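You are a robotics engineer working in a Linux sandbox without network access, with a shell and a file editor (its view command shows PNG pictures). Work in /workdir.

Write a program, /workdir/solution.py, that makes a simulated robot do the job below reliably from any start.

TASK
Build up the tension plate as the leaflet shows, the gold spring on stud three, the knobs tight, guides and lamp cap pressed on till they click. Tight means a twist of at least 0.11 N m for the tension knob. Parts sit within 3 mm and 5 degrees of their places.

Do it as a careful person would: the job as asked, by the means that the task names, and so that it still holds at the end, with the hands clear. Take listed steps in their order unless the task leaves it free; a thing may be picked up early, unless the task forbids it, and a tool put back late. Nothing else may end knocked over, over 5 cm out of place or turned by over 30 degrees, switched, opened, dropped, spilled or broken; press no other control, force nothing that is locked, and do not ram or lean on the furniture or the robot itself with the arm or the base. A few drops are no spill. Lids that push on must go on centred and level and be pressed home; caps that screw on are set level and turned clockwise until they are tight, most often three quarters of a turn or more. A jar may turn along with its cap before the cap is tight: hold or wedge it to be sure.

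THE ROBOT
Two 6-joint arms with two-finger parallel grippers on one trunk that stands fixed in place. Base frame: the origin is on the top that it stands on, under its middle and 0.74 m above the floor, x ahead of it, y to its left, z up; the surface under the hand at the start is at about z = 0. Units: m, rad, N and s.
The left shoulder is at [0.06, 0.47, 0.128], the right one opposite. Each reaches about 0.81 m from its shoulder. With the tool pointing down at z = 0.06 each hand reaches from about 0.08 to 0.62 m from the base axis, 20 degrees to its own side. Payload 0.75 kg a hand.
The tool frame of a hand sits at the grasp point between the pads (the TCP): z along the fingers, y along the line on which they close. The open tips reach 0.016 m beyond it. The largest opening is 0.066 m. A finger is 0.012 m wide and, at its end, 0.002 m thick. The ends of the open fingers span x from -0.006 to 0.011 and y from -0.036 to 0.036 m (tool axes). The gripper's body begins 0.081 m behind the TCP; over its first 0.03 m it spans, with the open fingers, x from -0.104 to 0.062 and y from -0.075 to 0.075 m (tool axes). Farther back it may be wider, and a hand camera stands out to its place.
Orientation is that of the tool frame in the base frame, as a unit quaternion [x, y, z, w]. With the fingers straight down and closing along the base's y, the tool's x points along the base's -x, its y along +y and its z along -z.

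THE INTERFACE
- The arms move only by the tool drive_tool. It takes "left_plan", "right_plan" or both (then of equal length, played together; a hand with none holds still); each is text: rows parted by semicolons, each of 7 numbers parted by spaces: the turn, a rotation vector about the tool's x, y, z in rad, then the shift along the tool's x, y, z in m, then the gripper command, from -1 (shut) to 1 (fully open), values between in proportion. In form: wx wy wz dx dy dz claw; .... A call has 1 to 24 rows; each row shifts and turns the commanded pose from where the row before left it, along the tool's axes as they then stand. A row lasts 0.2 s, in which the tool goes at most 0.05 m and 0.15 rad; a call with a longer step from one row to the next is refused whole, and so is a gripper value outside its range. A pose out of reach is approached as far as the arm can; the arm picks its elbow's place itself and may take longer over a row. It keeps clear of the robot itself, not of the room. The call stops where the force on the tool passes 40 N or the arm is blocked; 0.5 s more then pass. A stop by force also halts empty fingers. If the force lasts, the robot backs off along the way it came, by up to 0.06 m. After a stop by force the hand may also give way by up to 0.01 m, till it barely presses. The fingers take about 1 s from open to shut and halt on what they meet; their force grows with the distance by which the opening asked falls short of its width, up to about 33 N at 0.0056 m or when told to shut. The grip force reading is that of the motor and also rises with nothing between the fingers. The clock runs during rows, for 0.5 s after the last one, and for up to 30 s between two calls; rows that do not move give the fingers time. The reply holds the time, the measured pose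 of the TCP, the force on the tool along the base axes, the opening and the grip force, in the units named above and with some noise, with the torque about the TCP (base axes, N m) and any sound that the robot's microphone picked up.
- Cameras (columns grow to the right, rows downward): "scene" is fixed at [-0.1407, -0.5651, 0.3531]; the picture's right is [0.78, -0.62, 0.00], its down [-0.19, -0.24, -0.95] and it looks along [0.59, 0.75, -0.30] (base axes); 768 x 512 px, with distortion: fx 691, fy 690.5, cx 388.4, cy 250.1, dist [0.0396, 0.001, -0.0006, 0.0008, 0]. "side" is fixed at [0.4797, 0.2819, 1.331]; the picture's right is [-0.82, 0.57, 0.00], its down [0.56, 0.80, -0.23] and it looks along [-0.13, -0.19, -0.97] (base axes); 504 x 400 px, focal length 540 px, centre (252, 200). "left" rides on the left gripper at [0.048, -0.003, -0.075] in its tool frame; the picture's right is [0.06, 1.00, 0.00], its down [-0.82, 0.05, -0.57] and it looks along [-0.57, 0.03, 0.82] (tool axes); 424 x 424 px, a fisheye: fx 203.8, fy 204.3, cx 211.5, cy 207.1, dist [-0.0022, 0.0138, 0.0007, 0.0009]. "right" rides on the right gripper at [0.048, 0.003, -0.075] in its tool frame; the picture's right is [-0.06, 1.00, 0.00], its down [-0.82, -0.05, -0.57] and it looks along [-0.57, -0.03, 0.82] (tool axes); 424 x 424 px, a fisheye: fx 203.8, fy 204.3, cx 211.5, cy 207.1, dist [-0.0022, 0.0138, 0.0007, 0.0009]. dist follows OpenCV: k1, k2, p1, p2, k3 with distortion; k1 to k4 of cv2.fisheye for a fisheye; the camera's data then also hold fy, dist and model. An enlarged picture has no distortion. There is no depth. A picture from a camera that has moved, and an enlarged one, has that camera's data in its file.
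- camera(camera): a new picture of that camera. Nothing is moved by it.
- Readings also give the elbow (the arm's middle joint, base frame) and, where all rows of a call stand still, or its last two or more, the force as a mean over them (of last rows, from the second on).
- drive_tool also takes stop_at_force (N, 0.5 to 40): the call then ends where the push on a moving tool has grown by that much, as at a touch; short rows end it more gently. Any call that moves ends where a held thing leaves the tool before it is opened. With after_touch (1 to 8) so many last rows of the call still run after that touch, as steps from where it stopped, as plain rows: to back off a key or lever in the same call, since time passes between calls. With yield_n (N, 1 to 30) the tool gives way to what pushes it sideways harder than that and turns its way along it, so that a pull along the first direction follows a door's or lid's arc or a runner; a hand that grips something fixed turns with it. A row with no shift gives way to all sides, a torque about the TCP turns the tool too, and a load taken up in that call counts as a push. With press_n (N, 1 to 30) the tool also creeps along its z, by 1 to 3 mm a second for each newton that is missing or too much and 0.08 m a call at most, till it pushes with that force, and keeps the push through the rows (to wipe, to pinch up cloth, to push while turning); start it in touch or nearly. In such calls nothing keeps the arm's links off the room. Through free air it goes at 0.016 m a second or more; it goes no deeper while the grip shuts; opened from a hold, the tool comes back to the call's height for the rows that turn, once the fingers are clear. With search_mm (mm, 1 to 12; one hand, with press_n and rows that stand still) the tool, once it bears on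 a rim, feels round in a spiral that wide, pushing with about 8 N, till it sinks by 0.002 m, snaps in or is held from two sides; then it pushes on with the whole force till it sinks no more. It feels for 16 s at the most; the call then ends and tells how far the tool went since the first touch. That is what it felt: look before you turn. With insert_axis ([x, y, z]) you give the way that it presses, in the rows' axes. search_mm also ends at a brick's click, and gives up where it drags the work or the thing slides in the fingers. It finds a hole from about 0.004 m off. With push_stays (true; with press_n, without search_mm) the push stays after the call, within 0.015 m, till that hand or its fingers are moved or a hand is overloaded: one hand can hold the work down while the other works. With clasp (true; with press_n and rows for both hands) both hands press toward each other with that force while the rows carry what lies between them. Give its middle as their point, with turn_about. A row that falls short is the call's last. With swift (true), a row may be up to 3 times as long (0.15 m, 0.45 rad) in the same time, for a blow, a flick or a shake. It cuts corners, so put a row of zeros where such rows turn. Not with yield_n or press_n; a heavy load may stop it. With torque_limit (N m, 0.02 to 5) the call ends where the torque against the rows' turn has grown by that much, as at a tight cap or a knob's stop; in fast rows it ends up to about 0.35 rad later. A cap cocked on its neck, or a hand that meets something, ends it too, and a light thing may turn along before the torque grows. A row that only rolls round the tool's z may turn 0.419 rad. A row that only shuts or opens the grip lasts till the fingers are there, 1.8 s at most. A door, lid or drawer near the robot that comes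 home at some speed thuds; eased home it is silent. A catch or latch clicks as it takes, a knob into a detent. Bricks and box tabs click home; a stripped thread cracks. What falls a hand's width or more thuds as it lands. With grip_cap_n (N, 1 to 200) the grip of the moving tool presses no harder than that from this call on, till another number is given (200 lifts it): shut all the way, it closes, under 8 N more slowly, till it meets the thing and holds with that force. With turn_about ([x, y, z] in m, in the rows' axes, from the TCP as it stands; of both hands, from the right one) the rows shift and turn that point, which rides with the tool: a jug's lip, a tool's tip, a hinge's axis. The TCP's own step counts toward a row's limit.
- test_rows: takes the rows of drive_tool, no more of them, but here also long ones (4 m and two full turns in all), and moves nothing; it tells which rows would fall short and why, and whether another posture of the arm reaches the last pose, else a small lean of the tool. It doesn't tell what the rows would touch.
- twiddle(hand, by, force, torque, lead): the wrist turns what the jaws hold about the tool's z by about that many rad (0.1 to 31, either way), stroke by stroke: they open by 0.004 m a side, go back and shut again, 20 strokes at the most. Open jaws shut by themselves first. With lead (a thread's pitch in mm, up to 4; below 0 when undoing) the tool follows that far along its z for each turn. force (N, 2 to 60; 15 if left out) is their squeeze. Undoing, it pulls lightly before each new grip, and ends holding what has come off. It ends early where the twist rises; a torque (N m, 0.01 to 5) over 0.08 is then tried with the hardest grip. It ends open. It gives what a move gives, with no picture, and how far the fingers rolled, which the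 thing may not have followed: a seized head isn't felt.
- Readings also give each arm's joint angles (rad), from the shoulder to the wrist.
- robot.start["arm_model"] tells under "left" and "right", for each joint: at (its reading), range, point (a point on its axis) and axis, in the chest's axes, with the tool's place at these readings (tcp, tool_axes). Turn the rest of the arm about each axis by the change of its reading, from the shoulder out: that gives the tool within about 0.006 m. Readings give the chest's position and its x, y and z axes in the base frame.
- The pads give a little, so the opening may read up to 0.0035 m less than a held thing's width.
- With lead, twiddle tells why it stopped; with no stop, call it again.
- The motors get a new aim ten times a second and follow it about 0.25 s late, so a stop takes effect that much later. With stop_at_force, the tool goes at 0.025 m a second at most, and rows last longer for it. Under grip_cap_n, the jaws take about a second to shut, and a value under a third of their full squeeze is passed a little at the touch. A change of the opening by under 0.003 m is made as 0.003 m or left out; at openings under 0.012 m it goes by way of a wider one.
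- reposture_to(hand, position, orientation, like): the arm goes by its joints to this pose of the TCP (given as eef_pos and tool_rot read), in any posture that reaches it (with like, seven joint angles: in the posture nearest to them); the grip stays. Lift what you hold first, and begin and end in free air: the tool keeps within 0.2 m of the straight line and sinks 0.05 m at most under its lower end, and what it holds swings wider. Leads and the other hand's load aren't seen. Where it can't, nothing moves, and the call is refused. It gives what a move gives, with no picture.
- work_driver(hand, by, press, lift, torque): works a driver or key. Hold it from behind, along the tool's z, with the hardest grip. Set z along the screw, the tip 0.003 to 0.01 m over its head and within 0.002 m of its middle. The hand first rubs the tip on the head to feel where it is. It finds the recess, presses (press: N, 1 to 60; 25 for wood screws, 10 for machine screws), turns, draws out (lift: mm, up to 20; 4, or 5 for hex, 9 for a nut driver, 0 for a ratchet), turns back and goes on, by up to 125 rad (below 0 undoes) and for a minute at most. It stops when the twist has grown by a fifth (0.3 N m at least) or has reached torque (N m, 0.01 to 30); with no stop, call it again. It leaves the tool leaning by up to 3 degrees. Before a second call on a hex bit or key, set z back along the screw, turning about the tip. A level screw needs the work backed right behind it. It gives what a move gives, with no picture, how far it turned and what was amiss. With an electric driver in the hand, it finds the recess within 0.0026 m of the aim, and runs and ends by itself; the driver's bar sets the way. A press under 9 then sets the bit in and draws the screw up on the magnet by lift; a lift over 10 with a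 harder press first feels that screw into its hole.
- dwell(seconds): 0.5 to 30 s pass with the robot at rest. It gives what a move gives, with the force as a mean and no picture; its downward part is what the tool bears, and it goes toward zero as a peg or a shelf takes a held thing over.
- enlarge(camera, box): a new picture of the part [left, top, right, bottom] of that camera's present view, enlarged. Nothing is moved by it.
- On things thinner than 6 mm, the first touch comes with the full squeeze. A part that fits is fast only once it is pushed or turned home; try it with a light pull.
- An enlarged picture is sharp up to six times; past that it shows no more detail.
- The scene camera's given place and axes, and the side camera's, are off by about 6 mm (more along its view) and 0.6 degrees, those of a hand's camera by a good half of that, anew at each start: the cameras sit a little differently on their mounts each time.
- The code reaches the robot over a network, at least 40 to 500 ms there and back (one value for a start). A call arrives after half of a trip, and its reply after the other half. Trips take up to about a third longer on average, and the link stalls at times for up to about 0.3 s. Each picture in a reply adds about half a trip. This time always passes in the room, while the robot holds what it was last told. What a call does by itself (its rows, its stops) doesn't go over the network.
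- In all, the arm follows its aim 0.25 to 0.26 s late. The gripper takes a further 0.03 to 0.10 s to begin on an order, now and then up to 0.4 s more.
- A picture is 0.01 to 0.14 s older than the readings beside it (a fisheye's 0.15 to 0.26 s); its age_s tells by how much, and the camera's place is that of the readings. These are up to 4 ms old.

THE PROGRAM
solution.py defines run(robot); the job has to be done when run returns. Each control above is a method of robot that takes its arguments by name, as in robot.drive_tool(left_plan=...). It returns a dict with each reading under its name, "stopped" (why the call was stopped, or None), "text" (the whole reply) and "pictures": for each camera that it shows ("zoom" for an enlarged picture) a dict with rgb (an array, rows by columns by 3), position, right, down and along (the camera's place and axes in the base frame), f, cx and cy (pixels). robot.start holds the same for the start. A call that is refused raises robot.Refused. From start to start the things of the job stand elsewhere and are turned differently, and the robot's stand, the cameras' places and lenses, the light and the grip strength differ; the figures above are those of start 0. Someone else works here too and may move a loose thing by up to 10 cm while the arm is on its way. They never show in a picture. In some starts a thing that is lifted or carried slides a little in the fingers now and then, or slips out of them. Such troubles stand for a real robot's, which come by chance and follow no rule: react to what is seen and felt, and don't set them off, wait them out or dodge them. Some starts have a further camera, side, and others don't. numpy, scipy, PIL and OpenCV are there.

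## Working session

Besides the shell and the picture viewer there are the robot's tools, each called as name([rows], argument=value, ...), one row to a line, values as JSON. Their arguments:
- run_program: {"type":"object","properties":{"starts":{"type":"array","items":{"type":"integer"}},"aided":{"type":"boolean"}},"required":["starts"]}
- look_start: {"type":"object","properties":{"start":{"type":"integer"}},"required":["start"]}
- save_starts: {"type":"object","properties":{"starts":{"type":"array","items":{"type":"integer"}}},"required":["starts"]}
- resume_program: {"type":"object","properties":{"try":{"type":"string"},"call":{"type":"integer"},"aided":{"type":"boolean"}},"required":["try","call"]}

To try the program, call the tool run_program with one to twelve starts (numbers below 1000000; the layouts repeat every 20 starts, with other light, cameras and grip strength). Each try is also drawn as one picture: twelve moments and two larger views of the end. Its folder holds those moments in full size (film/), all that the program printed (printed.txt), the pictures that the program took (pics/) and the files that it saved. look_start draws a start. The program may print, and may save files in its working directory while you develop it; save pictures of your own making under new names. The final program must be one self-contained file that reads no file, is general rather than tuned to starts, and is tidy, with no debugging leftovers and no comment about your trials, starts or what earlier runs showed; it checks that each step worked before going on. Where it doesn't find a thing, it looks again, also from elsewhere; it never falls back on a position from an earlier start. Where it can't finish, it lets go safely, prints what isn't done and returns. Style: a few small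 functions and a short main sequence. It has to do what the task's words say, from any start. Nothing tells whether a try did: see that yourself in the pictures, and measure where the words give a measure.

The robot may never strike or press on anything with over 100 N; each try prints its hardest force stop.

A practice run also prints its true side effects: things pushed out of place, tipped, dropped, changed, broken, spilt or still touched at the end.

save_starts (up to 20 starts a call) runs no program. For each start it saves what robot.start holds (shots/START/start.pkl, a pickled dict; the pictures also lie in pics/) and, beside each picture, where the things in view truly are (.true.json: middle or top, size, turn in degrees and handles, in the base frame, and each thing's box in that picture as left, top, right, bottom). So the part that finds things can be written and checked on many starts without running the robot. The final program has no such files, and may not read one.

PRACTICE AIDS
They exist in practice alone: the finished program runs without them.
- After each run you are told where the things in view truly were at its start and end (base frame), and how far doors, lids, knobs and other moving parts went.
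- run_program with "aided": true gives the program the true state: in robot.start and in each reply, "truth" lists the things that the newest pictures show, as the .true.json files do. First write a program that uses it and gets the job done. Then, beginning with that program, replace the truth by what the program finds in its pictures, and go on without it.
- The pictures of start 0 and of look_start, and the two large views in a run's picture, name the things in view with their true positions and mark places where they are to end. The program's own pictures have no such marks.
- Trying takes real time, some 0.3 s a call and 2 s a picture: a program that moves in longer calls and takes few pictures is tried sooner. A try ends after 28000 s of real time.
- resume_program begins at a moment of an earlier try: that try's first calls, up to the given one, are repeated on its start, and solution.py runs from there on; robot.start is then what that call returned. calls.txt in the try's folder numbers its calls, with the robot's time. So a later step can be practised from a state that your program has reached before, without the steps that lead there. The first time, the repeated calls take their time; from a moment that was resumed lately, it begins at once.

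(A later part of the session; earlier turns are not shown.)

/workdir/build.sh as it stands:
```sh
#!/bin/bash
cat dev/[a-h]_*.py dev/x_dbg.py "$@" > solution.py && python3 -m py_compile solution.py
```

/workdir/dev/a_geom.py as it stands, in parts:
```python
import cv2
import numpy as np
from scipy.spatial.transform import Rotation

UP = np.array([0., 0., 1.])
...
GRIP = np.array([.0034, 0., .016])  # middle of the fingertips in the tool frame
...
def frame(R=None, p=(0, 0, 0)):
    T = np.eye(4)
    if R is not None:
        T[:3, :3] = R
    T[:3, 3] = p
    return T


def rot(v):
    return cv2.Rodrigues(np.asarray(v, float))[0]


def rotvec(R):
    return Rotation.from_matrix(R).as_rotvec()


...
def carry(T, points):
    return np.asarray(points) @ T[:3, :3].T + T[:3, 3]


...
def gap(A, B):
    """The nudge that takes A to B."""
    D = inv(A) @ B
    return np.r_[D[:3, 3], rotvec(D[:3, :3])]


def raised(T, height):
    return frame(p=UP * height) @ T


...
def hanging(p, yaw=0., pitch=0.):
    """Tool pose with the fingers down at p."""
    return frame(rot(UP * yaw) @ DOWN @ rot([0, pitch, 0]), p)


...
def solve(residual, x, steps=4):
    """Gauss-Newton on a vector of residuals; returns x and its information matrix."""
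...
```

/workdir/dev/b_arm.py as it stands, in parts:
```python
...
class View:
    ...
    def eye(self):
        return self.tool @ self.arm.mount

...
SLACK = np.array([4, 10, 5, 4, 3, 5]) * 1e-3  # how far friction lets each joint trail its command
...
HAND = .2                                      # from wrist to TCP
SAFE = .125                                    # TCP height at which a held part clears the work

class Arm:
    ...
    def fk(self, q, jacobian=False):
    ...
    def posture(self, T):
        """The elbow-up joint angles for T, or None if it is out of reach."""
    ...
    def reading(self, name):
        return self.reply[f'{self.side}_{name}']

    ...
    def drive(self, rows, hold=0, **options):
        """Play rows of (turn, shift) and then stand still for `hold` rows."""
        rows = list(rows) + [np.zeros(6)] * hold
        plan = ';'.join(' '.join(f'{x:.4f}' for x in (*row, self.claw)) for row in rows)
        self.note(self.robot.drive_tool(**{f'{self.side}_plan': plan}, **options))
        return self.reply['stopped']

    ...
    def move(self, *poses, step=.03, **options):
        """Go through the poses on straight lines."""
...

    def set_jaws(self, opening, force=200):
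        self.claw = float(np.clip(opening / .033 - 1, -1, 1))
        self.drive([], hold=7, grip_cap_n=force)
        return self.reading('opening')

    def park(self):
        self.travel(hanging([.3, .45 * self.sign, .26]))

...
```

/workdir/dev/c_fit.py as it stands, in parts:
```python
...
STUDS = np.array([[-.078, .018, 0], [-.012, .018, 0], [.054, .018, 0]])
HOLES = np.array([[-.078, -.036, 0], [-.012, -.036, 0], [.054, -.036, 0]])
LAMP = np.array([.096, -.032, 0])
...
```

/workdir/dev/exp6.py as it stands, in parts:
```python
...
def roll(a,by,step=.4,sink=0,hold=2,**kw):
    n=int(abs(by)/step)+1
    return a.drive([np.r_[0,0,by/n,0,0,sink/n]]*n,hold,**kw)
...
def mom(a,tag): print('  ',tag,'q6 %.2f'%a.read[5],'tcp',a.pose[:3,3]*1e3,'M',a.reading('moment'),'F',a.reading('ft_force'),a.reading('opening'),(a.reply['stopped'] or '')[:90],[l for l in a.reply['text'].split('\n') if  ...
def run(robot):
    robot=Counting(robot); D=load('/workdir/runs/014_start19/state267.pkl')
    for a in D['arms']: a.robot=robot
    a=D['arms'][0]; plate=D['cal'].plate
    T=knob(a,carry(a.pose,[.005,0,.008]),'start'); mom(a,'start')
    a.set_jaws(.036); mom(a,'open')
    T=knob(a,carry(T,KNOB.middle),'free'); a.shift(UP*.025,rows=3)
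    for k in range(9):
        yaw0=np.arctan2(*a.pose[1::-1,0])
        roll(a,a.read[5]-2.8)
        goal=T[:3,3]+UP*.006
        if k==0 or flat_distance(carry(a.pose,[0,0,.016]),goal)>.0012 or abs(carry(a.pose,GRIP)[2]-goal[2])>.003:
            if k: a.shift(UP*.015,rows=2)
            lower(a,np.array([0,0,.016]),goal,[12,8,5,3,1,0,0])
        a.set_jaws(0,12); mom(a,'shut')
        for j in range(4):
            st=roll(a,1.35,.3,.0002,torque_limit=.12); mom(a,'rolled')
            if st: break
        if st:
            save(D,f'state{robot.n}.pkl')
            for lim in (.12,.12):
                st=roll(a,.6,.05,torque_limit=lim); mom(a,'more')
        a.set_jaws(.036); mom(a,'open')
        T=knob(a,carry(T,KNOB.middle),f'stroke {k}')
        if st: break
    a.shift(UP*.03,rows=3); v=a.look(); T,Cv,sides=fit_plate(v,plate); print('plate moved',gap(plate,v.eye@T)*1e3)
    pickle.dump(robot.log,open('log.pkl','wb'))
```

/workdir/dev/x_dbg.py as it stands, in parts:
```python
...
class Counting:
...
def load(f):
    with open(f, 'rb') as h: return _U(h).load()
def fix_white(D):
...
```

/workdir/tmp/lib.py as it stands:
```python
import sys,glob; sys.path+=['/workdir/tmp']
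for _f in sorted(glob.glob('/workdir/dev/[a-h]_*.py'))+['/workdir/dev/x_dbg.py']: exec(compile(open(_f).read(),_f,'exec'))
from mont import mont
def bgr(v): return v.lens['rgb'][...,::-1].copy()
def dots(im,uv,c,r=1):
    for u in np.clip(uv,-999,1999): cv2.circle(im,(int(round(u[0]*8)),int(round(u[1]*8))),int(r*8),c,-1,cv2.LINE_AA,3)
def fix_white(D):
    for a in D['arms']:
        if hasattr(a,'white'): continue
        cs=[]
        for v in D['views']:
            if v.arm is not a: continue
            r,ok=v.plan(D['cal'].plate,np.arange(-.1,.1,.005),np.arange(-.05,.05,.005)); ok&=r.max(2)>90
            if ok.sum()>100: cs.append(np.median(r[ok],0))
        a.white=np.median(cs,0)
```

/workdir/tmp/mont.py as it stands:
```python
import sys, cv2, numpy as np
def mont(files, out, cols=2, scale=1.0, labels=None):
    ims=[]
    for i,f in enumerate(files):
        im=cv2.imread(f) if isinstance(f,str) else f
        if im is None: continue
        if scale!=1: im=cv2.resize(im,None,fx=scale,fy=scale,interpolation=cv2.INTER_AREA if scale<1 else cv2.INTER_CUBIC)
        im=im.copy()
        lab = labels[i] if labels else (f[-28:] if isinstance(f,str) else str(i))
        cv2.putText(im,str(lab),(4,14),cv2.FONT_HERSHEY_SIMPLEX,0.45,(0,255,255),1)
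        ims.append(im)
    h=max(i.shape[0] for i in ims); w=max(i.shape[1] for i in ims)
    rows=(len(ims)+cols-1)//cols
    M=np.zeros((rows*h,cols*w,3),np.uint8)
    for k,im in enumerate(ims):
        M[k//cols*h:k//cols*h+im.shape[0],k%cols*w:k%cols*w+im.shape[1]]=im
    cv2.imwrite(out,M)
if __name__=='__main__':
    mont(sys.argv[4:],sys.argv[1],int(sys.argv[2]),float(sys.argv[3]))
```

```bash
cd /workdir && cut -c1-230 runs/015_start19/printed.txt | head -64; ls runs/015_start19; python3 - <<'EOF'
import pickle
L=pickle.load(open('runs/015_start19/log.pkl','rb'))
for n,name,kw,r in L:
    if r.get('stopped'): print(n,r['text'][:900]); break
print(L[0][3]['truth'])
EOF
```

```text
start knob foot [323.18 136.    67.8 ] tilt [-0.24 -0.41] 0.54 in hand [ 5.19 -0.12 16.95] [([0.366, 0.162, 0.039], -174.0), ([0.314, 0.138, 0.077], -84.0), ([0.427, -0.02, 0.031], 0.0)]
   start q6 -0.59 tcp [323.36 131.11  84.84] M [0.0, 0.05, -0.03] F [0.3, -0.4, 2.7] 0.0221 stopped in row 3 (left hand): the force on the tool changed by as much as was asked; the c []
   open q6 -0.59 tcp [322.99 131.59  86.47] M [-0.02, 0.0, -0.04] F [0.2, -0.1, 0.2] 0.0363  []
free knob foot [323.03 135.85  67.57] tilt [-0.34 -0.51] 0.58 in hand [ 4.47 -0.02 18.86] [([0.366, 0.162, 0.039], -174.0), ([0.314, 0.138, 0.077], -84.0), ([0.427, -0.02, 0.031], 0.0)]
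   lower (0.1 -4.8 13.9) (-1.1 -2.2 7.3) (-0.2 0.3 4.3) (0.7 0.6 4.2) (0.6 0.6 2.5) (0.8 0.8 0.7) (0.8 0.8 0.5)
   shut q6 2.79 tcp [322.52 137.17  90.21] M [-0.07, -0.02, -0.04] F [0.2, 0.2, -0.3] 0.0234  []
   rolled q6 1.45 tcp [323.01 136.99  90.11] M [0.04, 0.08, 0.05] F [1.1, -1.6, -0.6] 0.0234  []
   rolled q6 0.09 tcp [322.92 136.39  90.23] M [-0.12, 0.05, 0.02] F [0.0, -1.3, 0.4] 0.0234  []
   rolled q6 -1.25 tcp [322.43 136.37  90.14] M [-0.01, 0.12, 0.05] F [2.6, -2.6, -0.1] 0.0234  []
   rolled q6 -2.61 tcp [322.44 136.66  89.84] M [-0.1, -0.03, 0.03] F [0.0, 0.2, 0.1] 0.0234  []
   open q6 -2.61 tcp [322.74 136.67  89.84] M [0.01, 0.01, 0.01] F [0.8, -2.0, 0.3] 0.0363  []
stroke 0 knob foot [321.92 136.22  67.04] tilt [-0.1  -0.02] 0.6 in hand [-1.3   0.58 22.77] [([0.366, 0.162, 0.039], -174.0), ([0.314, 0.138, 0.077], -32.0), ([0.427, -0.02, 0.031], 0.0)]
   lower (0.9 1.0 12.5) (2.1 -0.3 12.8) (2.9 -3.2 9.7) (1.1 -1.1 2.4) (-0.1 0.2 -0.1)
   shut q6 2.80 tcp [322.43 137.51  88.67] M [0.03, -0.06, -0.01] F [1.9, 1.0, 1.7] 0.0228  []
   rolled q6 1.46 tcp [322.94 137.02  88.47] M [0.03, -0.04, -0.01] F [1.7, -0.6, 1.2] 0.0224  []
   rolled q6 0.11 tcp [322.75 136.53  88.4 ] M [-0.06, 0.04, 0.03] F [2.0, -1.4, 2.7] 0.0224  []
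   rolled q6 -1.24 tcp [322.26 136.81  88.2 ] M [0.0, 0.1, 0.02] F [3.1, -1.5, 2.3] 0.0224  []
   rolled q6 -2.59 tcp [322.04 137.1   87.78] M [0.0, 0.05, 0.05] F [1.1, -0.4, 4.6] 0.0224  []
   open q6 -2.59 tcp [321.53 137.69  87.66] M [-0.04, -0.01, 0.01] F [-0.7, 0.4, -0.4] 0.0356  []
stroke 1 knob foot [322.21 136.47  66.34] tilt [-0.28 -0.04] 0.56 in hand [ 0.27  0.81 21.34] [([0.366, 0.162, 0.039], -174.0), ([0.314, 0.138, 0.076], 17.0), ([0.427, -0.02, 0.031], 0.0)]
   lower (-1.9 -0.1 8.7) (-1.7 -0.3 8.9) (-0.1 -1.8 9.3) (2.4 -2.5 6.3) (1.0 -0.7 0.4) (0.9 -0.6 0.1)
   shut q6 2.78 tcp [322.57 136.5   88.49] M [-0.04, 0.0, -0.03] F [0.9, -1.1, 2.9] 0.0234  []
   rolled q6 1.44 tcp [322.06 136.6   87.98] M [-0.04, 0.03, 0.06] F [-0.7, 0.0, 3.3] 0.0234  []
   rolled q6 0.09 tcp [322.38 137.3   87.68] M [-0.02, 0.07, 0.04] F [-0.3, -0.7, 2.9] 0.0234  []
   rolled q6 -1.26 tcp [322.8  137.4   87.39] M [0.02, 0.08, 0.05] F [-0.4, -0.6, 4.4] 0.0234  []
   rolled q6 -2.61 tcp [323.1  136.71  87.11] M [-0.14, -0.01, 0.01] F [-0.2, -0.3, 0.4] 0.0234  []
   open q6 -2.61 tcp [322.46 137.69  86.94] M [-0.02, -0.02, 0.01] F [-0.3, 0.8, -0.3] 0.0363  []
stroke 2 knob foot [321.79 136.12  65.29] tilt [-0.16  0.25] 0.58 in hand [-0.79  1.6  21.64] [([0.366, 0.162, 0.039], -174.0), ([0.314, 0.138, 0.075], 66.0), ([0.427, -0.02, 0.031], 0.0)]
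   lower (0.2 2.2 6.4) (1.3 0.9 8.4) (1.8 -0.4 8.7) (2.7 -2.7 7.4) (0.6 -1.2 0.8) (0.1 -1.2 0.3)
   shut q6 2.81 tcp [322.53 136.33  86.06] M [-0.08, 0.01, 0.04] F [2.1, -0.2, 1.5] 0.0231  []
   rolled q6 1.47 tcp [321.54 136.71  85.75] M [0.01, 0.07, 0.06] F [1.0, -0.4, 1.8] 0.0231  []
   rolled q6 0.10 tcp [321.83 137.81  85.1 ] M [0.1, -0.04, 0.01] F [1.4, 0.9, 5.2] 0.0228  []
   rolled q6 -1.23 tcp [323.15 137.93  85.03] M [0.05, 0.15, 0.05] F [1.2, 0.1, 1.7] 0.0228  []
   rolled q6 -2.59 tcp [323.57 136.34  84.98] M [-0.01, -0.11, 0.02] F [2.7, -1.4, 0.2] 0.0224  []
   open q6 -2.59 tcp [320.9  136.01  84.83] M [-0.05, 0.01, 0.0] F [0.9, 0.0, 0.1] 0.0356  []
stroke 3 knob foot [321.99 136.56  64.44] tilt [-0.28  0.11] 0.53 in hand [ 0.05 -0.96 20.4 ] [([0.366, 0.162, 0.039], -174.0), ([0.314, 0.138, 0.074], 122.0), ([0.427, -0.02, 0.031], 0.0)]
   lower (-2.4 -0.4 7.4) (-1.5 -1.3 9.0) (1.4 -2.1 9.1) (1.9 -2.8 6.3) (1.3 -0.5 0.9) (0.7 0.6 -1.3)
   shut q6 2.78 tcp [322.17 138.31  84.25] M [0.04, 0.09, 0.02] F [0.2, -1.0, 3.4] 0.0234  []
   rolled q6 1.44 tcp [323.51 137.65  84.29] M [0.04, 0.02, 0.04] F [1.7, -3.1, -0.5] 0.0234  []
   rolled q6 0.09 tcp [323.06 136.45  84.37] M [0.01, 0.09, 0.02] F [2.2, -2.0, 2.7] 0.0234  []
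   rolled q6 -1.26 tcp [321.8  136.32  84.22] M [0.01, 0.09, 0.06] F [2.6, -3.4, 0.4] 0.0234  []
   rolled q6 -2.61 tcp [321.6  137.4   83.48] M [-0.02, -0.06, 0.01] F [0.9, -1.9, 0.9] 0.0231  []
   open q6 -2.61 tcp [321.19 138.29  83.35] M [-0.01, 0.03, 0.04] F [0.9, -0.8, 0.7] 0.0363  []
stroke 4 knob foot [321.87 136.49  63.8 ] tilt [-0.3   0.12] 0.55 in hand [ 0.62  1.34 19.6 ] [([0.366, 0.162, 0.039], -174.0), ([0.314, 0.138, 0.073], 169.0), ([0.427, -0.02, 0.031], 0.0)]
   lower (-0.3 1.8 7.9) (0.6 0.9 9.0) (1.9 -1.1 9.2) (3.0 -2.3 6.3) (0.0 -0.6 -0.3)
   shut q6 2.81 tcp [322.35 137.03  84.05] M [-0.06, 0.03, -0.02] F [1.4, 0.0, 2.0] 0.0234  []
   rolled q6 1.46 tcp [322.17 137.14  83.87] M [-0.04, 0.03, 0.03] F [0.9, -0.8, 0.9] 0.0234  []
   rolled q6 0.12 tcp [321.96 137.43  83.34] M [-0.04, 0.05, 0.04] F [1.1, 0.5, 2.8] 0.0234  []
   rolled q6 -1.24 tcp [322.27 137.42  83.14] M [0.01, 0.02, 0.04] F [0.7, 0.3, 0.0] 0.0234  []
   rolled q6 -2.59 tcp [322.37 137.23  82.95] M [-0.15, -0.01, 0.05] F [1.8, -1.4, 0.2] 0.0234  []
   open q6 -2.58 tcp [320.92 137.5   82.9 ] M [-0.02, 0.0, 0.0] F [-0.7, 0.6, 1.1] 0.0363  []
stroke 5 knob foot [321.91 136.54  63.18] tilt [-0.13  0.13] 0.51 in hand [ 0.56  0.55 19.76] [([0.366, 0.162, 0.039], -174.0), ([0.314, 0.138, 0.072], -140.0), ([0.427, -0.02, 0.031], 0.0)]
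   lower (-1.1 0.2 7.3) (-1.0 0.0 7.6) (-0.2 -1.0 7.8) (1.6 -3.6 8.2) (0.3 -1.9 1.6) (0.3 -1.3 0.2)
   shut q6 2.79 tcp [322.48 136.93  82.96] M [-0.01, -0.07, 0.04] F [1.1, -0.8, 1.0] 0.0224  []
   rolled q6 1.44 tcp [322.21 136.93  82.79] M [-0.03, 0.02, 0.02] F [0.8, -1.1, 0.3] 0.0224  []
   rolled q6 0.09 tcp [322.22 137.22  82.67] M [-0.01, -0.11, 0.05] F [-0.1, 0.5, 0.3] 0.0224  []
   rolled q6 -1.26 tcp [322.53 137.31  82.47] M [0.04, 0.09, 0.04] F [0.8, -0.6, 3.1] 0.0224  []
   rolled q6 -2.61 tcp [322.52 136.92  82.28] M [-0.09, 0.01, 0.17] F [-0.1, -1.0, 1.5] 0.0224  []
   open q6 -2.61 tcp [322.52 137.02  81.98] M [0.0, 0.04, 0.02] F [1.2, 0.3, 0.5] 0.0356  []
stroke 6 knob foot [321.59 136.4   62.02] tilt [-0.27  0.13] 0.56 in hand [-1.4   0.75 19.93] [([0.366, 0.162, 0.039], -174.0), ([0.314, 0.138, 0.071], -91.0), ([0.427, -0.02, 0.031], 0.0)]
   lower (0.8 1.8 6.3) (0.4 1.4 6.8) (0.3 0.3 7.4) (1.5 -2.2 7.6) (2.3 -3.6 4.4) (0.2 -1.0 -1.9)
   shut q6 2.81 tcp [322.57 136.73  81.83] M [0.02, -0.05, -0.04] F [1.5, 0.7, 3.2] 0.0234  []
   rolled q6 2.30 tcp [322.2  136.44  81.38] M [-0.01, 0.09, -0.06] F [0.6, -1.7, 1.0] 0.0228 stopped in row 3 (left hand): the torque grew by the amount asked; the commanded pose is n []
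   more q6 2.28 tcp [322.1  136.34  81.38] M [0.02, 0.11, -0.04] F [-0.4, 1.0, 2.7] 0.0228 stopped in row 3 (left hand): the torque grew by the amount asked; the commanded pose is n []
calls.txt
film
film.png
log.pkl
pics
printed.txt
solution.py
state117.pkl
117 t: 1014.9
left_eef_pos: [0.3194, 0.145, 0.0805]
left_tool_rot: [-0.627, 0.779, 0.001, 0.029]
left_ft_force: [0.6, -1.7, 1.0]
left_moment: [-0.01, 0.09, -0.06]
left_opening: 0.0228
left_grasp_force: 9.1
left_joint angles: [0.925, 0.284, 0.0, 1.696, -0.065, 1.166, 2.306]
left_elbow: [0.145, 0.357, 0.3991]
right_eef_pos: [0.2952, -0.4556, 0.2581]
right_tool_rot: [0.062, 0.998, -0.018, -0.012]
right_ft_force: [0.7, 0.5, -0.7]
right_moment: [0.02, -0.02, 0.0]
right_opening: 0.066
right_grasp_force: 0.0
right_joint angles: [0.087, -0.384, 0.0, 1.859, -0.031, 1.696, 0.208]
right_elbow: [0.0031, -0.4749, 0.4281]
left joints allow a turn about the tool's z of: [5.236, -0.698]
chest position: [-0.0, 0.0, 0.128]
chest axes: [[1.0, 0.0, 0.0], [0.0, 1.0, 0.0], [0.0, 0.0, 1.0]]
stopped in row 3 (left hand): the torque grew by the amount asked; the commanded pose is now the measured one
[{'name': 'tension plate', 'centre': [0.366, 0.162, 0.039], 'size': [0.23, 0.12, 0.066], 'yaw': -174.0, 'tilt': 0, 'foot_top_z': [0.006, 0.072]}, {'name': 'felt washer', 'centre': [0.278, 0.513, 0.027], 'size': [0.026, 0.026, 0.004], 'yaw': -1.0, 'tilt': 0, 'foot_top_z': [0.025, 0.029]}, {'name': 'tension disc', 'centre': [0.348, 0.512, 0.029], 'size': [0.032, 0.03, 0.008], 'yaw': -1.0, 'tilt': 0, 'foot_top_z': [0.025, 0.033]}, {'name': 'spring seat', 'centre': [0.418, 0.511, 0.029], 'size': [0.026, 0.025, 0.008], 'yaw': -1.0, 'tilt': 0, 'foot_top_z': [0.025, 0.033]}, {'name': 'spring', 'centre': [0.357, -0.082, 0.03], 'size': [0.013, 0.013, 0.018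], 'yaw': 0.0, 'tilt': 0, 'foot_top_z': [0.021, 0.039]}, {'name': 'felt washer', 'centre': [0.315, 0.138, 0.032], 'size': [0.026, 0.026, 0.004], 'yaw': -82.0, 'tilt': 0, 'foot_top_z': [0.03, 0.034]}, {'name': 'tension disc', 'centre': [0.314, 0.138, 0.038], 'size': [0.032, 0.03, 0.008], 'yaw': -70.0, 'tilt': 0, 'foot_top_z': [0.034, 0.042]}, {'name': 'spring seat', 'centre': [0.314, 0.138, 0.046], 'size': [0.026, 0.025, 0.008], 'yaw': -71.0, 'tilt': 0, 'foot_top_z': [0.042, 0.05]}, {'name': 'spring', 'centre': [0.314, 0.138, 0.053], 'size': [0.013, 0.013, 0.018], 'yaw': -83.0, 'tilt': 0, 'foot_top_z': [0.044, 0.062]}, {'name': 'felt washer', 'centre': [0.277, 0.389, 0.027], 'size': [0.026, 0.026, 0.004], 'yaw': 0.0, 'tilt': 0, 'foot_top_z': [0.025, 0.029]}, {'name': 'tension disc', 'centre': [0.347, 0.388, 0.029], 'size': [0.032, 0.03, 0.008], 'yaw': 0.0, 'tilt': 0, 'foot_top_z': [0.025, 0.033]}, {'name': 'spring seat', 'centre': [0.417, 0.388, 0.029], 'size': [0.026, 0.025, 0.008], 'yaw': 0.0, 'tilt': 0, 'foot_top_z': [0.025, 0.033]}, {'name': 'spring', 'centre': [0.357, -0.02, 0.03], 'size': [0.013, 0.013, 0.018], 'yaw': 0.0, 'tilt': 0, 'foot_top_z': [0.021, 0.039]}, {'name': 'tension knob', 'centre': [0.314, 0.138, 0.077], 'size': [0.024, 0.023, 0.019], 'yaw': -84.0, 'tilt': 0, 'foot_top_z': [0.068, 0.087]}, {'name': 'thread guide', 'centre': [0.514, 0.22, 0.013], 'size': [0.013, 0.013, 0.027], 'yaw': 133.0, 'tilt': 90, 'foot_top_z': [0.005, 0.02]}, {'name': 'tension knob', 'centre': [0.427, -0.02, 0.031], 'size': [0.024, 0.023, 0.019], 'yaw': 0.0, 'tilt': 0, 'foot_top_z': [0.021, 0.04]}]
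```

```bash
cd /workdir && python3 - <<'EOF'
s=open('dev/exp6.py').read()
s=s[:s.index('def run(robot)')]
open('dev/y_exp.py','w').write(s)
open('dev/exp7.py','w').write('''
def tr(a,names):
    r=a.robot.camera(camera='scene'); r2=a.robot.camera(camera='left'); return [(t['centre'],t['yaw']) for t in r2['truth'] if any(n in t['name'] for n in names) and abs(t['centre'][1]-.15)<.06]
def run(robot):
    robot=Counting(robot); D=load('/workdir/runs/015_start19/state117.pkl')
    for a in D['arms']: a.robot=robot
    a=D['arms'][0]; plate=D['cal'].plate
    a.set_jaws(0,200); mom(a,'shut'); print(tr(a,['knob','plate']))
    for k in range(26):
        roll(a,.02,hold=3,); mom(a,'step'); print('      ',tr(a,['knob','plate']),a.reading('grasp_force'))
    a.set_jaws(.036); mom(a,'open');print('      ',tr(a,['knob','plate']))
''')
EOF
./build.sh dev/y_exp.py dev/exp7.py
```

```text
(no output)
```

resume_program(try="015_start19", call=466, aided=true)

```text
start 19: the program ran to its end; ended at 1089 s after 84 calls; force stops 0; side effects: none; picture: runs/016_start19/film.png
truly, at the start (base frame, m): tension plate middle [0.367, 0.161, 0.039], turned -174.0 degrees; felt washer middle [0.289, 0.509, 0.027], turned 0.0 degrees; tension disc middle [0.359, 0.508, 0.029], turned 0.0 degrees; spring seat middle [0.429, 0.508, 0.029], turned 0.0 degrees; spring middle [0.358, -0.086, 0.03], turned 0.0 degrees; felt washer middle [0.289, 0.447, 0.027], turned 0.0 degrees; tension disc middle [0.359, 0.446, 0.029], turned 0.0 degrees; spring seat middle [0.429, 0.446, 0.029], turned 0.0 degrees; spring middle [0.358, 0.038, 0.03], turned 0.0 degrees; felt washer middle [0.289, 0.385, 0.027], turned 0.0 degrees; tension disc middle [0.359, 0.384,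 0.029], turned 0.0 degrees; spring seat middle [0.429, 0.384, 0.029], turned 0.0 degrees; spring middle [0.358, -0.024, 0.03], turned 0.0 degrees; tension knob middle [0.428, 0.038, 0.031], turned 0.0 degrees; thread guide middle [0.515, 0.219, 0.013], turned 44.0 degrees; tension knob middle [0.428, -0.024, 0.031], turned 0.0 degrees
truly, at the end (base frame, m): tension plate middle [0.366, 0.162, 0.039], turned -174.0 degrees; felt washer middle [0.277, 0.513, 0.027], turned -1.0 degrees; tension disc middle [0.348, 0.513, 0.029], turned -1.0 degrees; spring seat middle [0.418, 0.512, 0.029], turned -1.0 degrees; spring middle [0.357, -0.082, 0.03], turned 0.0 degrees; tension disc middle [0.314, 0.139, 0.038], turned -71.0 degrees; spring seat middle [0.314, 0.139, 0.046], turned -72.0 degrees; spring middle [0.313, 0.139, 0.053], turned -84.0 degrees; felt washer middle [0.277, 0.389, 0.027], turned 0.0 degrees; tension disc middle [0.347, 0.389, 0.029], turned 0.0 degrees; spring seat middle [0.416, 0.388, 0.029], turned 0.0 degrees; spring middle [0.357, -0.02, 0.03], turned 0.0 degrees; tension knob middle [0.314, 0.139, 0.071], turned -122.0 degrees; thread guide middle [0.514, 0.22, 0.013], turned 133.0 degrees; tension knob middle [0.427, -0.02, 0.031], turned 0.0 degrees; thread guide middle [0.228, 0.013, 0.013], turned -138.0 degrees
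.366, 0.162, 0.039], -174.0), ([0.314, 0.139, 0.071], -109.0)] 32.5
   step q6 2.05 tcp [322.12 136.73  81.28] M [-0.14, 0.1, 0.28] F [-0.9, -0.2, -1.4] 0.0221  []
       [([0.366, 0.162, 0.039], -174.0), ([0.314, 0.139, 0.071], -110.0)] 32.1
   step q6 2.02 tcp [322.03 136.72  81.28] M [0.1, 0.35, 0.3] F [1.6, -0.6, -1.8] 0.0221  []
       [([0.366, 0.162, 0.039], -174.0), ([0.314, 0.139, 0.071], -111.0)] 33.0
   step q6 2.00 tcp [322.04 136.72  81.29] M [-0.02, 0.17, 0.33] F [-0.3, 1.4, 2.0] 0.0221  []
       [([0.366, 0.162, 0.039], -174.0), ([0.314, 0.139, 0.071], -112.0)] 32.2
   step q6 1.99 tcp [322.04 136.72  81.29] M [-0.11, 0.18, 0.33] F [-1.6, -0.6, 2.8] 0.0221  []
       [([0.366, 0.162, 0.039], -174.0), ([0.314, 0.139, 0.071], -113.0)] 32.4
   step q6 1.96 tcp [322.04 136.73  81.3 ] M [0.18, 0.33, 0.31] F [0.0, -1.4, -2.3] 0.0221  []
       [([0.366, 0.162, 0.039], -174.0), ([0.314, 0.139, 0.071], -115.0)] 32.6
   step q6 1.95 tcp [322.04 136.73  81.2 ] M [0.07, 0.19, 0.41] F [-1.0, 0.9, 2.3] 0.0221  []
       [([0.366, 0.162, 0.039], -174.0), ([0.314, 0.139, 0.071], -115.0)] 32.9
   step q6 1.92 tcp [322.06 136.72  81.32] M [-0.09, 0.08, 0.32] F [0.0, -0.3, -2.5] 0.0221  []
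       [([0.366, 0.162, 0.039], -174.0), ([0.314, 0.139, 0.071], -116.0)] 32.9
   step q6 1.91 tcp [322.03 136.73  81.19] M [0.02, 0.27, 0.38] F [-1.1, -0.6, 2.0] 0.0221  []
       [([0.366, 0.162, 0.039], -174.0), ([0.314, 0.139, 0.071], -117.0)] 33.2
   step q6 1.88 tcp [321.95 136.72  81.21] M [-0.07, 0.12, 0.31] F [1.8, -2.4, -2.5] 0.0221  []
       [([0.366, 0.162, 0.039], -174.0), ([0.314, 0.139, 0.071], -118.0)] 32.4
   step q6 1.87 tcp [321.93 136.73  81.19] M [-0.07, 0.21, 0.39] F [0.9, -2.1, 1.7] 0.0221  []
       [([0.366, 0.162, 0.039], -174.0), ([0.314, 0.139, 0.071], -119.0)] 32.5
   step q6 1.85 tcp [321.92 136.73  81.18] M [-0.14, 0.16, 0.34] F [-0.1, -1.2, -2.5] 0.0221  []
       [([0.366, 0.162, 0.039], -174.0), ([0.314, 0.139, 0.071], -120.0)] 32.5
   step q6 1.82 tcp [321.94 136.72  81.2 ] M [0.21, 0.4, 0.35] F [0.2, -1.5, -2.1] 0.0221  []
       [([0.366, 0.162, 0.039], -174.0), ([0.314, 0.139, 0.071], -121.0)] 32.4
   step q6 1.80 tcp [321.86 136.72  81.21] M [0.16, 0.25, 0.34] F [0.2, -2.1, 0.8] 0.0221  []
       [([0.366, 0.162, 0.039], -174.0), ([0.314, 0.139, 0.071], -122.0)] 32.4
   open q6 1.79 tcp [322.88 137.35  81.43] M [0.01, 0.02, 0.03] F [-0.3, -0.2, 0.0] 0.0363  []
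       [([0.366, 0.162, 0.039], -174.0), ([0.314, 0.139, 0.071], -122.0)]
```

```bash
cd /workdir && paste - - < runs/016_start19/printed.txt | cut -c1-250
```

```text
   shut q6 2.31 tcp [322.18 136.64  81.24] M [0.04, 0.36, 0.04] F [2.0, -0.6, -0.6] 0.0221  []	[([0.366, 0.162, 0.039], -174.0), ([0.314, 0.138, 0.071], -95.0)]
   step q6 2.30 tcp [322.2  136.64  81.26] M [-0.01, 0.18, 0.18] F [1.2, -1.8, -2.1] 0.0221  []	       [([0.366, 0.162, 0.039], -174.0), ([0.314, 0.138, 0.071], -96.0)] 32.3
   step q6 2.28 tcp [322.19 136.63  81.25] M [0.0, 0.23, 0.19] F [1.2, -1.1, -1.0] 0.0221  []	       [([0.366, 0.162, 0.039], -174.0), ([0.314, 0.138, 0.071], -97.0)] 33.2
   step q6 2.26 tcp [322.22 136.73  81.27] M [0.07, 0.38, 0.2] F [1.2, -1.6, -0.6] 0.0221  []	       [([0.366, 0.162, 0.039], -174.0), ([0.314, 0.138, 0.071], -98.0)] 33.0
   step q6 2.24 tcp [322.24 136.73  81.19] M [0.19, 0.44, 0.19] F [1.6, -1.6, 2.9] 0.0221  []	       [([0.366, 0.162, 0.039], -174.0), ([0.314, 0.138, 0.071], -99.0)] 32.6
   step q6 2.21 tcp [322.14 136.73  81.3 ] M [-0.11, -0.01, 0.17] F [-0.9, 0.2, -1.1] 0.0221  []	       [([0.366, 0.162, 0.039], -174.0), ([0.314, 0.138, 0.071], -100.0)] 32.9
   step q6 2.20 tcp [322.14 136.73  81.2 ] M [0.02, 0.2, 0.19] F [-1.0, 1.4, 4.8] 0.0221  []	       [([0.366, 0.162, 0.039], -174.0), ([0.314, 0.138, 0.071], -101.0)] 32.6
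   step q6 2.17 tcp [322.15 136.72  81.31] M [-0.13, 0.02, 0.21] F [0.1, 0.7, -2.2] 0.0221  []	       [([0.366, 0.162, 0.039], -174.0), ([0.314, 0.138, 0.071], -102.0)] 32.2
   step q6 2.16 tcp [322.15 136.72  81.19] M [-0.01, 0.2, 0.23] F [-0.3, 0.2, 2.3] 0.0221  []	       [([0.366, 0.162, 0.039], -174.0), ([0.314, 0.138, 0.071], -103.0)] 32.3
   step q6 2.14 tcp [322.13 136.73  81.3 ] M [-0.18, 0.1, 0.25] F [-0.9, -0.4, -2.0] 0.0221  []	       [([0.366, 0.162, 0.039], -174.0), ([0.314, 0.138, 0.071], -104.0)] 32.5
   step q6 2.12 tcp [322.13 136.73  81.29] M [-0.05, 0.2, 0.25] F [0.6, 0.1, -1.8] 0.0221  []	       [([0.366, 0.162, 0.039], -174.0), ([0.314, 0.139, 0.071], -106.0)] 32.4
   step q6 2.10 tcp [322.13 136.73  81.29] M [0.05, 0.23, 0.25] F [-0.3, -0.3, 2.0] 0.0221  []	       [([0.366, 0.162, 0.039], -174.0), ([0.314, 0.139, 0.071], -107.0)] 32.5
   step q6 2.08 tcp [322.14 136.72  81.29] M [-0.19, 0.12, 0.27] F [0.2, 0.0, -1.7] 0.0221  []	       [([0.366, 0.162, 0.039], -174.0), ([0.314, 0.139, 0.071], -108.0)] 32.6
   step q6 2.06 tcp [322.14 136.72  81.19] M [0.04, 0.14, 0.28] F [-0.4, -1.0, 2.9] 0.0221  []	       [([0.366, 0.162, 0.039], -174.0), ([0.314, 0.139, 0.071], -109.0)] 32.5
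   step q6 2.05 tcp [322.12 136.73  81.28] M [-0.14, 0.1, 0.28] F [-0.9, -0.2, -1.4] 0.0221  []	       [([0.366, 0.162, 0.039], -174.0), ([0.314, 0.139, 0.071], -110.0)] 32.1
   step q6 2.02 tcp [322.03 136.72  81.28] M [0.1, 0.35, 0.3] F [1.6, -0.6, -1.8] 0.0221  []	       [([0.366, 0.162, 0.039], -174.0), ([0.314, 0.139, 0.071], -111.0)] 33.0
   step q6 2.00 tcp [322.04 136.72  81.29] M [-0.02, 0.17, 0.33] F [-0.3, 1.4, 2.0] 0.0221  []	       [([0.366, 0.162, 0.039], -174.0), ([0.314, 0.139, 0.071], -112.0)] 32.2
   step q6 1.99 tcp [322.04 136.72  81.29] M [-0.11, 0.18, 0.33] F [-1.6, -0.6, 2.8] 0.0221  []	       [([0.366, 0.162, 0.039], -174.0), ([0.314, 0.139, 0.071], -113.0)] 32.4
   step q6 1.96 tcp [322.04 136.73  81.3 ] M [0.18, 0.33, 0.31] F [0.0, -1.4, -2.3] 0.0221  []	       [([0.366, 0.162, 0.039], -174.0), ([0.314, 0.139, 0.071], -115.0)] 32.6
   step q6 1.95 tcp [322.04 136.73  81.2 ] M [0.07, 0.19, 0.41] F [-1.0, 0.9, 2.3] 0.0221  []	       [([0.366, 0.162, 0.039], -174.0), ([0.314, 0.139, 0.071], -115.0)] 32.9
   step q6 1.92 tcp [322.06 136.72  81.32] M [-0.09, 0.08, 0.32] F [0.0, -0.3, -2.5] 0.0221  []	       [([0.366, 0.162, 0.039], -174.0), ([0.314, 0.139, 0.071], -116.0)] 32.9
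   step q6 1.91 tcp [322.03 136.73  81.19] M [0.02, 0.27, 0.38] F [-1.1, -0.6, 2.0] 0.0221  []	       [([0.366, 0.162, 0.039], -174.0), ([0.314, 0.139, 0.071], -117.0)] 33.2
   step q6 1.88 tcp [321.95 136.72  81.21] M [-0.07, 0.12, 0.31] F [1.8, -2.4, -2.5] 0.0221  []	       [([0.366, 0.162, 0.039], -174.0), ([0.314, 0.139, 0.071], -118.0)] 32.4
   step q6 1.87 tcp [321.93 136.73  81.19] M [-0.07, 0.21, 0.39] F [0.9, -2.1, 1.7] 0.0221  []	       [([0.366, 0.162, 0.039], -174.0), ([0.314, 0.139, 0.071], -119.0)] 32.5
   step q6 1.85 tcp [321.92 136.73  81.18] M [-0.14, 0.16, 0.34] F [-0.1, -1.2, -2.5] 0.0221  []	       [([0.366, 0.162, 0.039], -174.0), ([0.314, 0.139, 0.071], -120.0)] 32.5
   step q6 1.82 tcp [321.94 136.72  81.2 ] M [0.21, 0.4, 0.35] F [0.2, -1.5, -2.1] 0.0221  []	       [([0.366, 0.162, 0.039], -174.0), ([0.314, 0.139, 0.071], -121.0)] 32.4
   step q6 1.80 tcp [321.86 136.72  81.21] M [0.16, 0.25, 0.34] F [0.2, -2.1, 0.8] 0.0221  []	       [([0.366, 0.162, 0.039], -174.0), ([0.314, 0.139, 0.071], -122.0)] 32.4
   open q6 1.79 tcp [322.88 137.35  81.43] M [0.01, 0.02, 0.03] F [-0.3, -0.2, 0.0] 0.0363  []	       [([0.366, 0.162, 0.039], -174.0), ([0.314, 0.139, 0.071], -122.0)]
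```

```bash
cd /workdir && cat > tmp/r2.py <<'EOF'
exec(open('tmp/lib.py').read())
import json
def truth(s):
    out=[]
    for cam in ('scene','side','left','right'):
        try: d=json.load(open(f'shots/{s}/pics/000_{cam}.true.json'))
        except Exception: continue
        for t in (d if isinstance(d,list) else d.get('things')):
            if not any(o['name']==t['name'] and np.linalg.norm(np.array(o['centre'])-t['centre'])<.005 for o in out): out.append(t)
    return out
def d(p,sg,z,lean=0):
    r=np.hypot(p[0]-.06,p[1]-.47*sg); return np.hypot(r-.216*np.sin(lean),z+.216*np.cos(lean)-.128)
def need(p,sg,z,lim=.565):
    for l in range(0,60):
        if d(p,sg,z,np.radians(l))<=lim: return l
    return 99
if __name__=='__main__':
  for s in range(20):
    st=pickle.load(open(f'shots/{s}/start.pkl','rb')); sh=np.array(st['arm_model']['left']['point'][1])+st['chest position']
    T=truth(s); P=[t for t in T if 'plate' in t['name']][0]; M=frame(rot(UP*np.radians(P['yaw'])),P['centre'])
    f=lambda p,z:'%3d/%3d'%(d(p,1,z)*1e3,d(p,-1,z)*1e3)
    g=lambda n:' '.join('%d/%d'%(need(t['centre'],1,.03),need(t['centre'],-1,.03)) for t in T if n in t['name'])
    print(s,P['centre'][:2],P['yaw'],'studs',*[f(p,.083) for p in carry(M,STUDS)],'| holes',*[f(p,.055) for p in carry(M,HOLES)],'| lamp',f(carry(M,LAMP),.05))
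    print('      seat',g('seat'),'| spr',' '.join('%d/%d'%(need(t['centre'],1,.03),need(t['centre'],-1,.03)) for t in T if t['name']=='spring'),'| knob',g('knob'),'| guide',g('guide'),'| cap',g('cap'))
EOF
python3 tmp/r2.py
```

```text
0 [0.388, 0.13] -6.0 studs 437/696 482/716 532/742 | holes 465/639 508/661 555/689 | lamp 584/712
      seat 0/99 0/99 0/99 | spr 50/0 17/0 32/0 | knob 26/0 42/0 | guide 0/0 | cap 
1 [0.383, 0.142] -176.0 studs 553/741 511/704 473/671 | holes 511/778 464/742 423/711 | lamp 401/689
      seat 0/99 0/99 0/99 | spr 55/0 21/0 36/0 | knob 30/0 46/0 | guide 0/0 | cap 
2 [0.326, 0.01] -87.0 studs 502/647 556/593 612/542 | holes 467/616 524/559 583/504 | lamp 622/471
      seat 0/99 0/99 0/54 | spr 99/0 39/0 99/0 | knob 48/0 99/0 | guide 50/0 | cap 
3 [0.202, 0.036] 176.0 studs 534/556 507/538 487/527 | holes 482/598 451/581 429/571 | lamp 421/563
      seat 0/99 0/99 0/49 | spr 99/0 41/0 99/0 | knob 51/0 99/0 | guide 25/0 | cap 
4 [0.355, 0.126] -5.0 studs 423/680 464/698 511/723 | holes 453/622 492/643 536/669 | lamp 563/691
      seat 0/99 0/99 0/99 | spr 52/0 19/0 34/0 | knob 28/0 44/0 | guide 99/0 | cap 
5 [0.39, 0.201] 78.0 studs 483/689 449/751 423/814 | holes 516/697 484/759 460/821 | lamp 444/859
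      seat 0/99 0/99 0/99 | spr 25/0 0/6 10/0 | knob 7/16 20/3 | guide 0/26 | cap 
6 [0.374, 0.139] 112.0 studs 551/645 491/685 434/729 | holes 560/681 502/719 446/761 | lamp 408/786
      seat 0/99 0/99 0/99 | spr 37/0 7/0 22/0 | knob 17/5 31/0 | guide 0/32 | cap 
7 [0.396, 0.079] 179.0 studs 607/693 563/657 524/625 | holes 565/730 517/695 475/666 | lamp 452/645
      seat 0/99 0/99 0/99 | spr 42/0 12/0 26/0 | knob 22/0 36/0 | guide 99/0 | cap 
8 [0.378, 0.013] 72.0 studs 618/526 576/587 538/649 | holes 649/535 609/594 574/655 | lamp 550/693
      seat 0/99 0/99 0/99 | spr 99/0 37/0 57/0 | knob 47/0 99/0 | guide 99/0 | cap 
9 [0.305, 0.107] -21.0 studs 403/669 451/666 503/671 | holes 426/610 472/607 522/612 | lamp 553/621
      seat 0/99 0/99 0/99 | spr 44/0 12/0 27/0 | knob 22/0 36/0 | guide 99/0 | cap 
10 [0.296, 0.009] 168.0 studs 607/568 565/547 529/533 | holes 563/608 518/589 478/576 | lamp 457/567
      seat 0/99 0/99 0/49 | spr 99/0 41/0 99/0 | knob 52/0 99/0 | guide 30/0 | cap 
11 [0.345, 0.2] -90.0 studs 397/824 433/765 475/707 | holes 345/801 386/739 432/679 | lamp 465/642
      seat 0/99 0/99 0/99 | spr 23/0 0/7 9/0 | knob 6/17 19/5 | guide 0/99 | cap 
12 [0.321, 0.142] 9.0 studs 407/665 432/695 466/730 | holes 444/612 467/644 498/681 | lamp 517/709
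      seat 0/99 0/99 0/99 | spr 51/0 18/0 33/0 | knob 26/0 42/0 | guide 9/45 | cap 
13 [0.337, 0.054] -91.0 studs 481/692 529/635 580/579 | holes 439/665 491/605 546/547 | lamp 582/511
      seat 0/99 0/99 0/99 | spr 99/0 27/0 44/0 | knob 37/0 56/0 | guide 99/0 | cap 
14 [0.345, 0.1] -90.0 studs 454/735 499/678 548/622 | holes 409/708 458/648 512/590 | lamp 547/554
      seat 0/99 0/99 0/99 | spr 51/0 18/0 33/0 | knob 27/0 43/0 | guide 0/59 | cap 
15 [0.341, 0.105] -90.0 studs 448/738 493/680 542/624 | holes 403/711 452/651 505/593 | lamp 541/557
      seat 0/99 0/99 0/99 | spr 48/0 16/0 31/0 | knob 26/0 41/0 | guide 99/0 | cap 
16 [0.18, 0.161] 4.0 studs 344/667 354/678 376/696 | holes 381/608 390/621 409/640 | lamp 422/658
      seat 0/99 0/99 0/99 | spr 25/0 0/4 10/0 | knob 6/15 20/2 | guide 8/44 | cap 
17 [0.336, 0.221] -18.0 studs 339/779 392/780 449/786 | holes 352/721 403/721 458/728 | lamp 492/738
      seat 0/99 0/99 0/99 | spr 26/0 0/3 12/0 | knob 9/13 22/1 | guide 0/99 | cap 
18 [0.329, 0.216] -90.0 studs 377/833 412/773 454/714 | holes 325/811 365/749 411/688 | lamp 444/650
      seat 0/99 0/99 0/99 | spr 17/0 0/9 3/0 | knob 0/18 13/5 | guide 0/36 | cap 
19 [0.367, 0.161] -174.0 studs 529/751 488/713 452/680 | holes 485/788 440/752 400/721 | lamp 380/698
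      seat 0/99 0/99 0/99 | spr 21/0 0/10 7/0 | knob 4/20 17/7 | guide 0/99 | cap 
```

```bash
cd /workdir && python3 - <<'EOF'
s=open('dev/a_geom.py').read()
s=s.replace("import cv2\nimport numpy as np\n","from itertools import product\n\nimport cv2\nimport numpy as np\nfrom scipy.optimize import nnls\n")
open('dev/a_geom.py','w').write(s)
s=open('dev/b_arm.py').read()
s=s.replace('''    def set_jaws(self''','''    def turn_joints(self, by, rows=2, hold=1, **options):
        """Add small turns to the joints' command."""
        aim = self.read + self.lead + by
        poses = [self.fk(aim - by * left) for left in np.linspace(1, 0, rows + 1)]
        stopped = self.drive([np.roll(gap(a, b), 3) for a, b in zip(poses, poses[1:])], hold, **options)
        self.lead = np.clip(aim - self.read, -SLACK, SLACK) * (not stopped)
        return stopped

    def run_up(self, T, way):
        """Joint turns that end at T, move the hand about by `way` and take up every joint's friction."""
        J, wanted = self.fk(self.posture(T), True)[1] * LEVERS[:, None], np.r_[way, 0, 0, 0]
        turns = np.maximum(np.abs(np.linalg.solve(J.T @ J + .03 ** 2 * np.eye(6), J.T @ wanted)), 3 * SLACK)
        return min(turns * list(product((1, -1), repeat=6)), key=lambda t: np.linalg.norm(J @ t - wanted))

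    def close_in(self, T, run_up, shares=(.6, .6, .7, .8, .9, 1, 1, 1), trace=None):
        """Finish a run-up to T without turning any joint back; returns how far off the fingertips are."""
        signs = np.sign(run_up)
        for share in (*shares, 0):
            F, J = self.fk(self.q, True)
            J[:3] += np.cross(J[3:].T, F[:3, :3] @ GRIP).T
            miss = np.r_[carry(T, GRIP) - carry(F, GRIP), rotvec(T[:3, :3] @ F[:3, :3].T)]
            turns = signs * nnls(J * signs * LEVERS[:, None], miss * LEVERS)[0]
            if trace is not None: trace.append((miss, self.q - self.posture(T)))
            if not share or np.linalg.norm(J[:3] @ turns) < .0003 or self.turn_joints(share * turns):
                return miss[:3]

    def set_jaws(self''')
s=s.replace('''SAFE = .125 ''','''LEVERS = np.array([1, 1, 1, .05, .05, .05])     # weights of a pose's shift and turn
SAFE = .125 ''')
open('dev/b_arm.py','w').write(s)
open('dev/exp8.py','w').write('''
def run(robot):
    robot=Counting(robot); D=load('/workdir/runs/013_start19/state82.pkl'); fix_white(D)
    for a in D['arms']: a.robot=robot
    rng=np.random.default_rng(1)
    for a in D['arms']:
        for d in (.36,.46,.53,.56,.575,.59):
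            az=rng.uniform(.3,.7); r=np.sqrt(d*d-(.11+.216-.128)**2)
            if a.sign<0 and d in(.46,.56): continue
            p=a.shoulder*[1,1,0]+[r*np.cos(az+.2*(d>.5)),-a.sign*r*np.sin(az+.2*(d>.5)),.11]
            T=hanging(p,rng.uniform(-1.5,1.5))@frame(p=-GRIP)
            ru=a.run_up(T,-UP*.022); S=a.fk(a.posture(T)-ru)
            a.move(raised(S,.04),S); tr=[]; a.close_in(T,ru,trace=tr)
            print(a.side,d,'ru',(ru*1e3).round(),' '.join('(%.1f %.1f %.1f)'%tuple(-m[:3]*1e3) for m,_ in tr),'dq',(tr[-1][1]*1e3).round())
            P=lambda:'(%.1f %.1f %.1f)'%tuple((carry(a.pose,GRIP)-p)*1e3)
            a.drive([],hold=7); s='   wait '+P(); a.set_jaws(.02); s+=' shut '+P()+' lift'
            T=a.pose
            for h in (.002,.005,.01,.02): a.move(raised(T,h)); s+=' '+P()
            print(s); a.set_jaws(.04); a.move(raised(T,.05))
        a.park()
    pickle.dump(robot.log,open('log.pkl','wb'))
''')
EOF
./build.sh dev/y_exp.py dev/exp8.py
```

```text
(no output)
```

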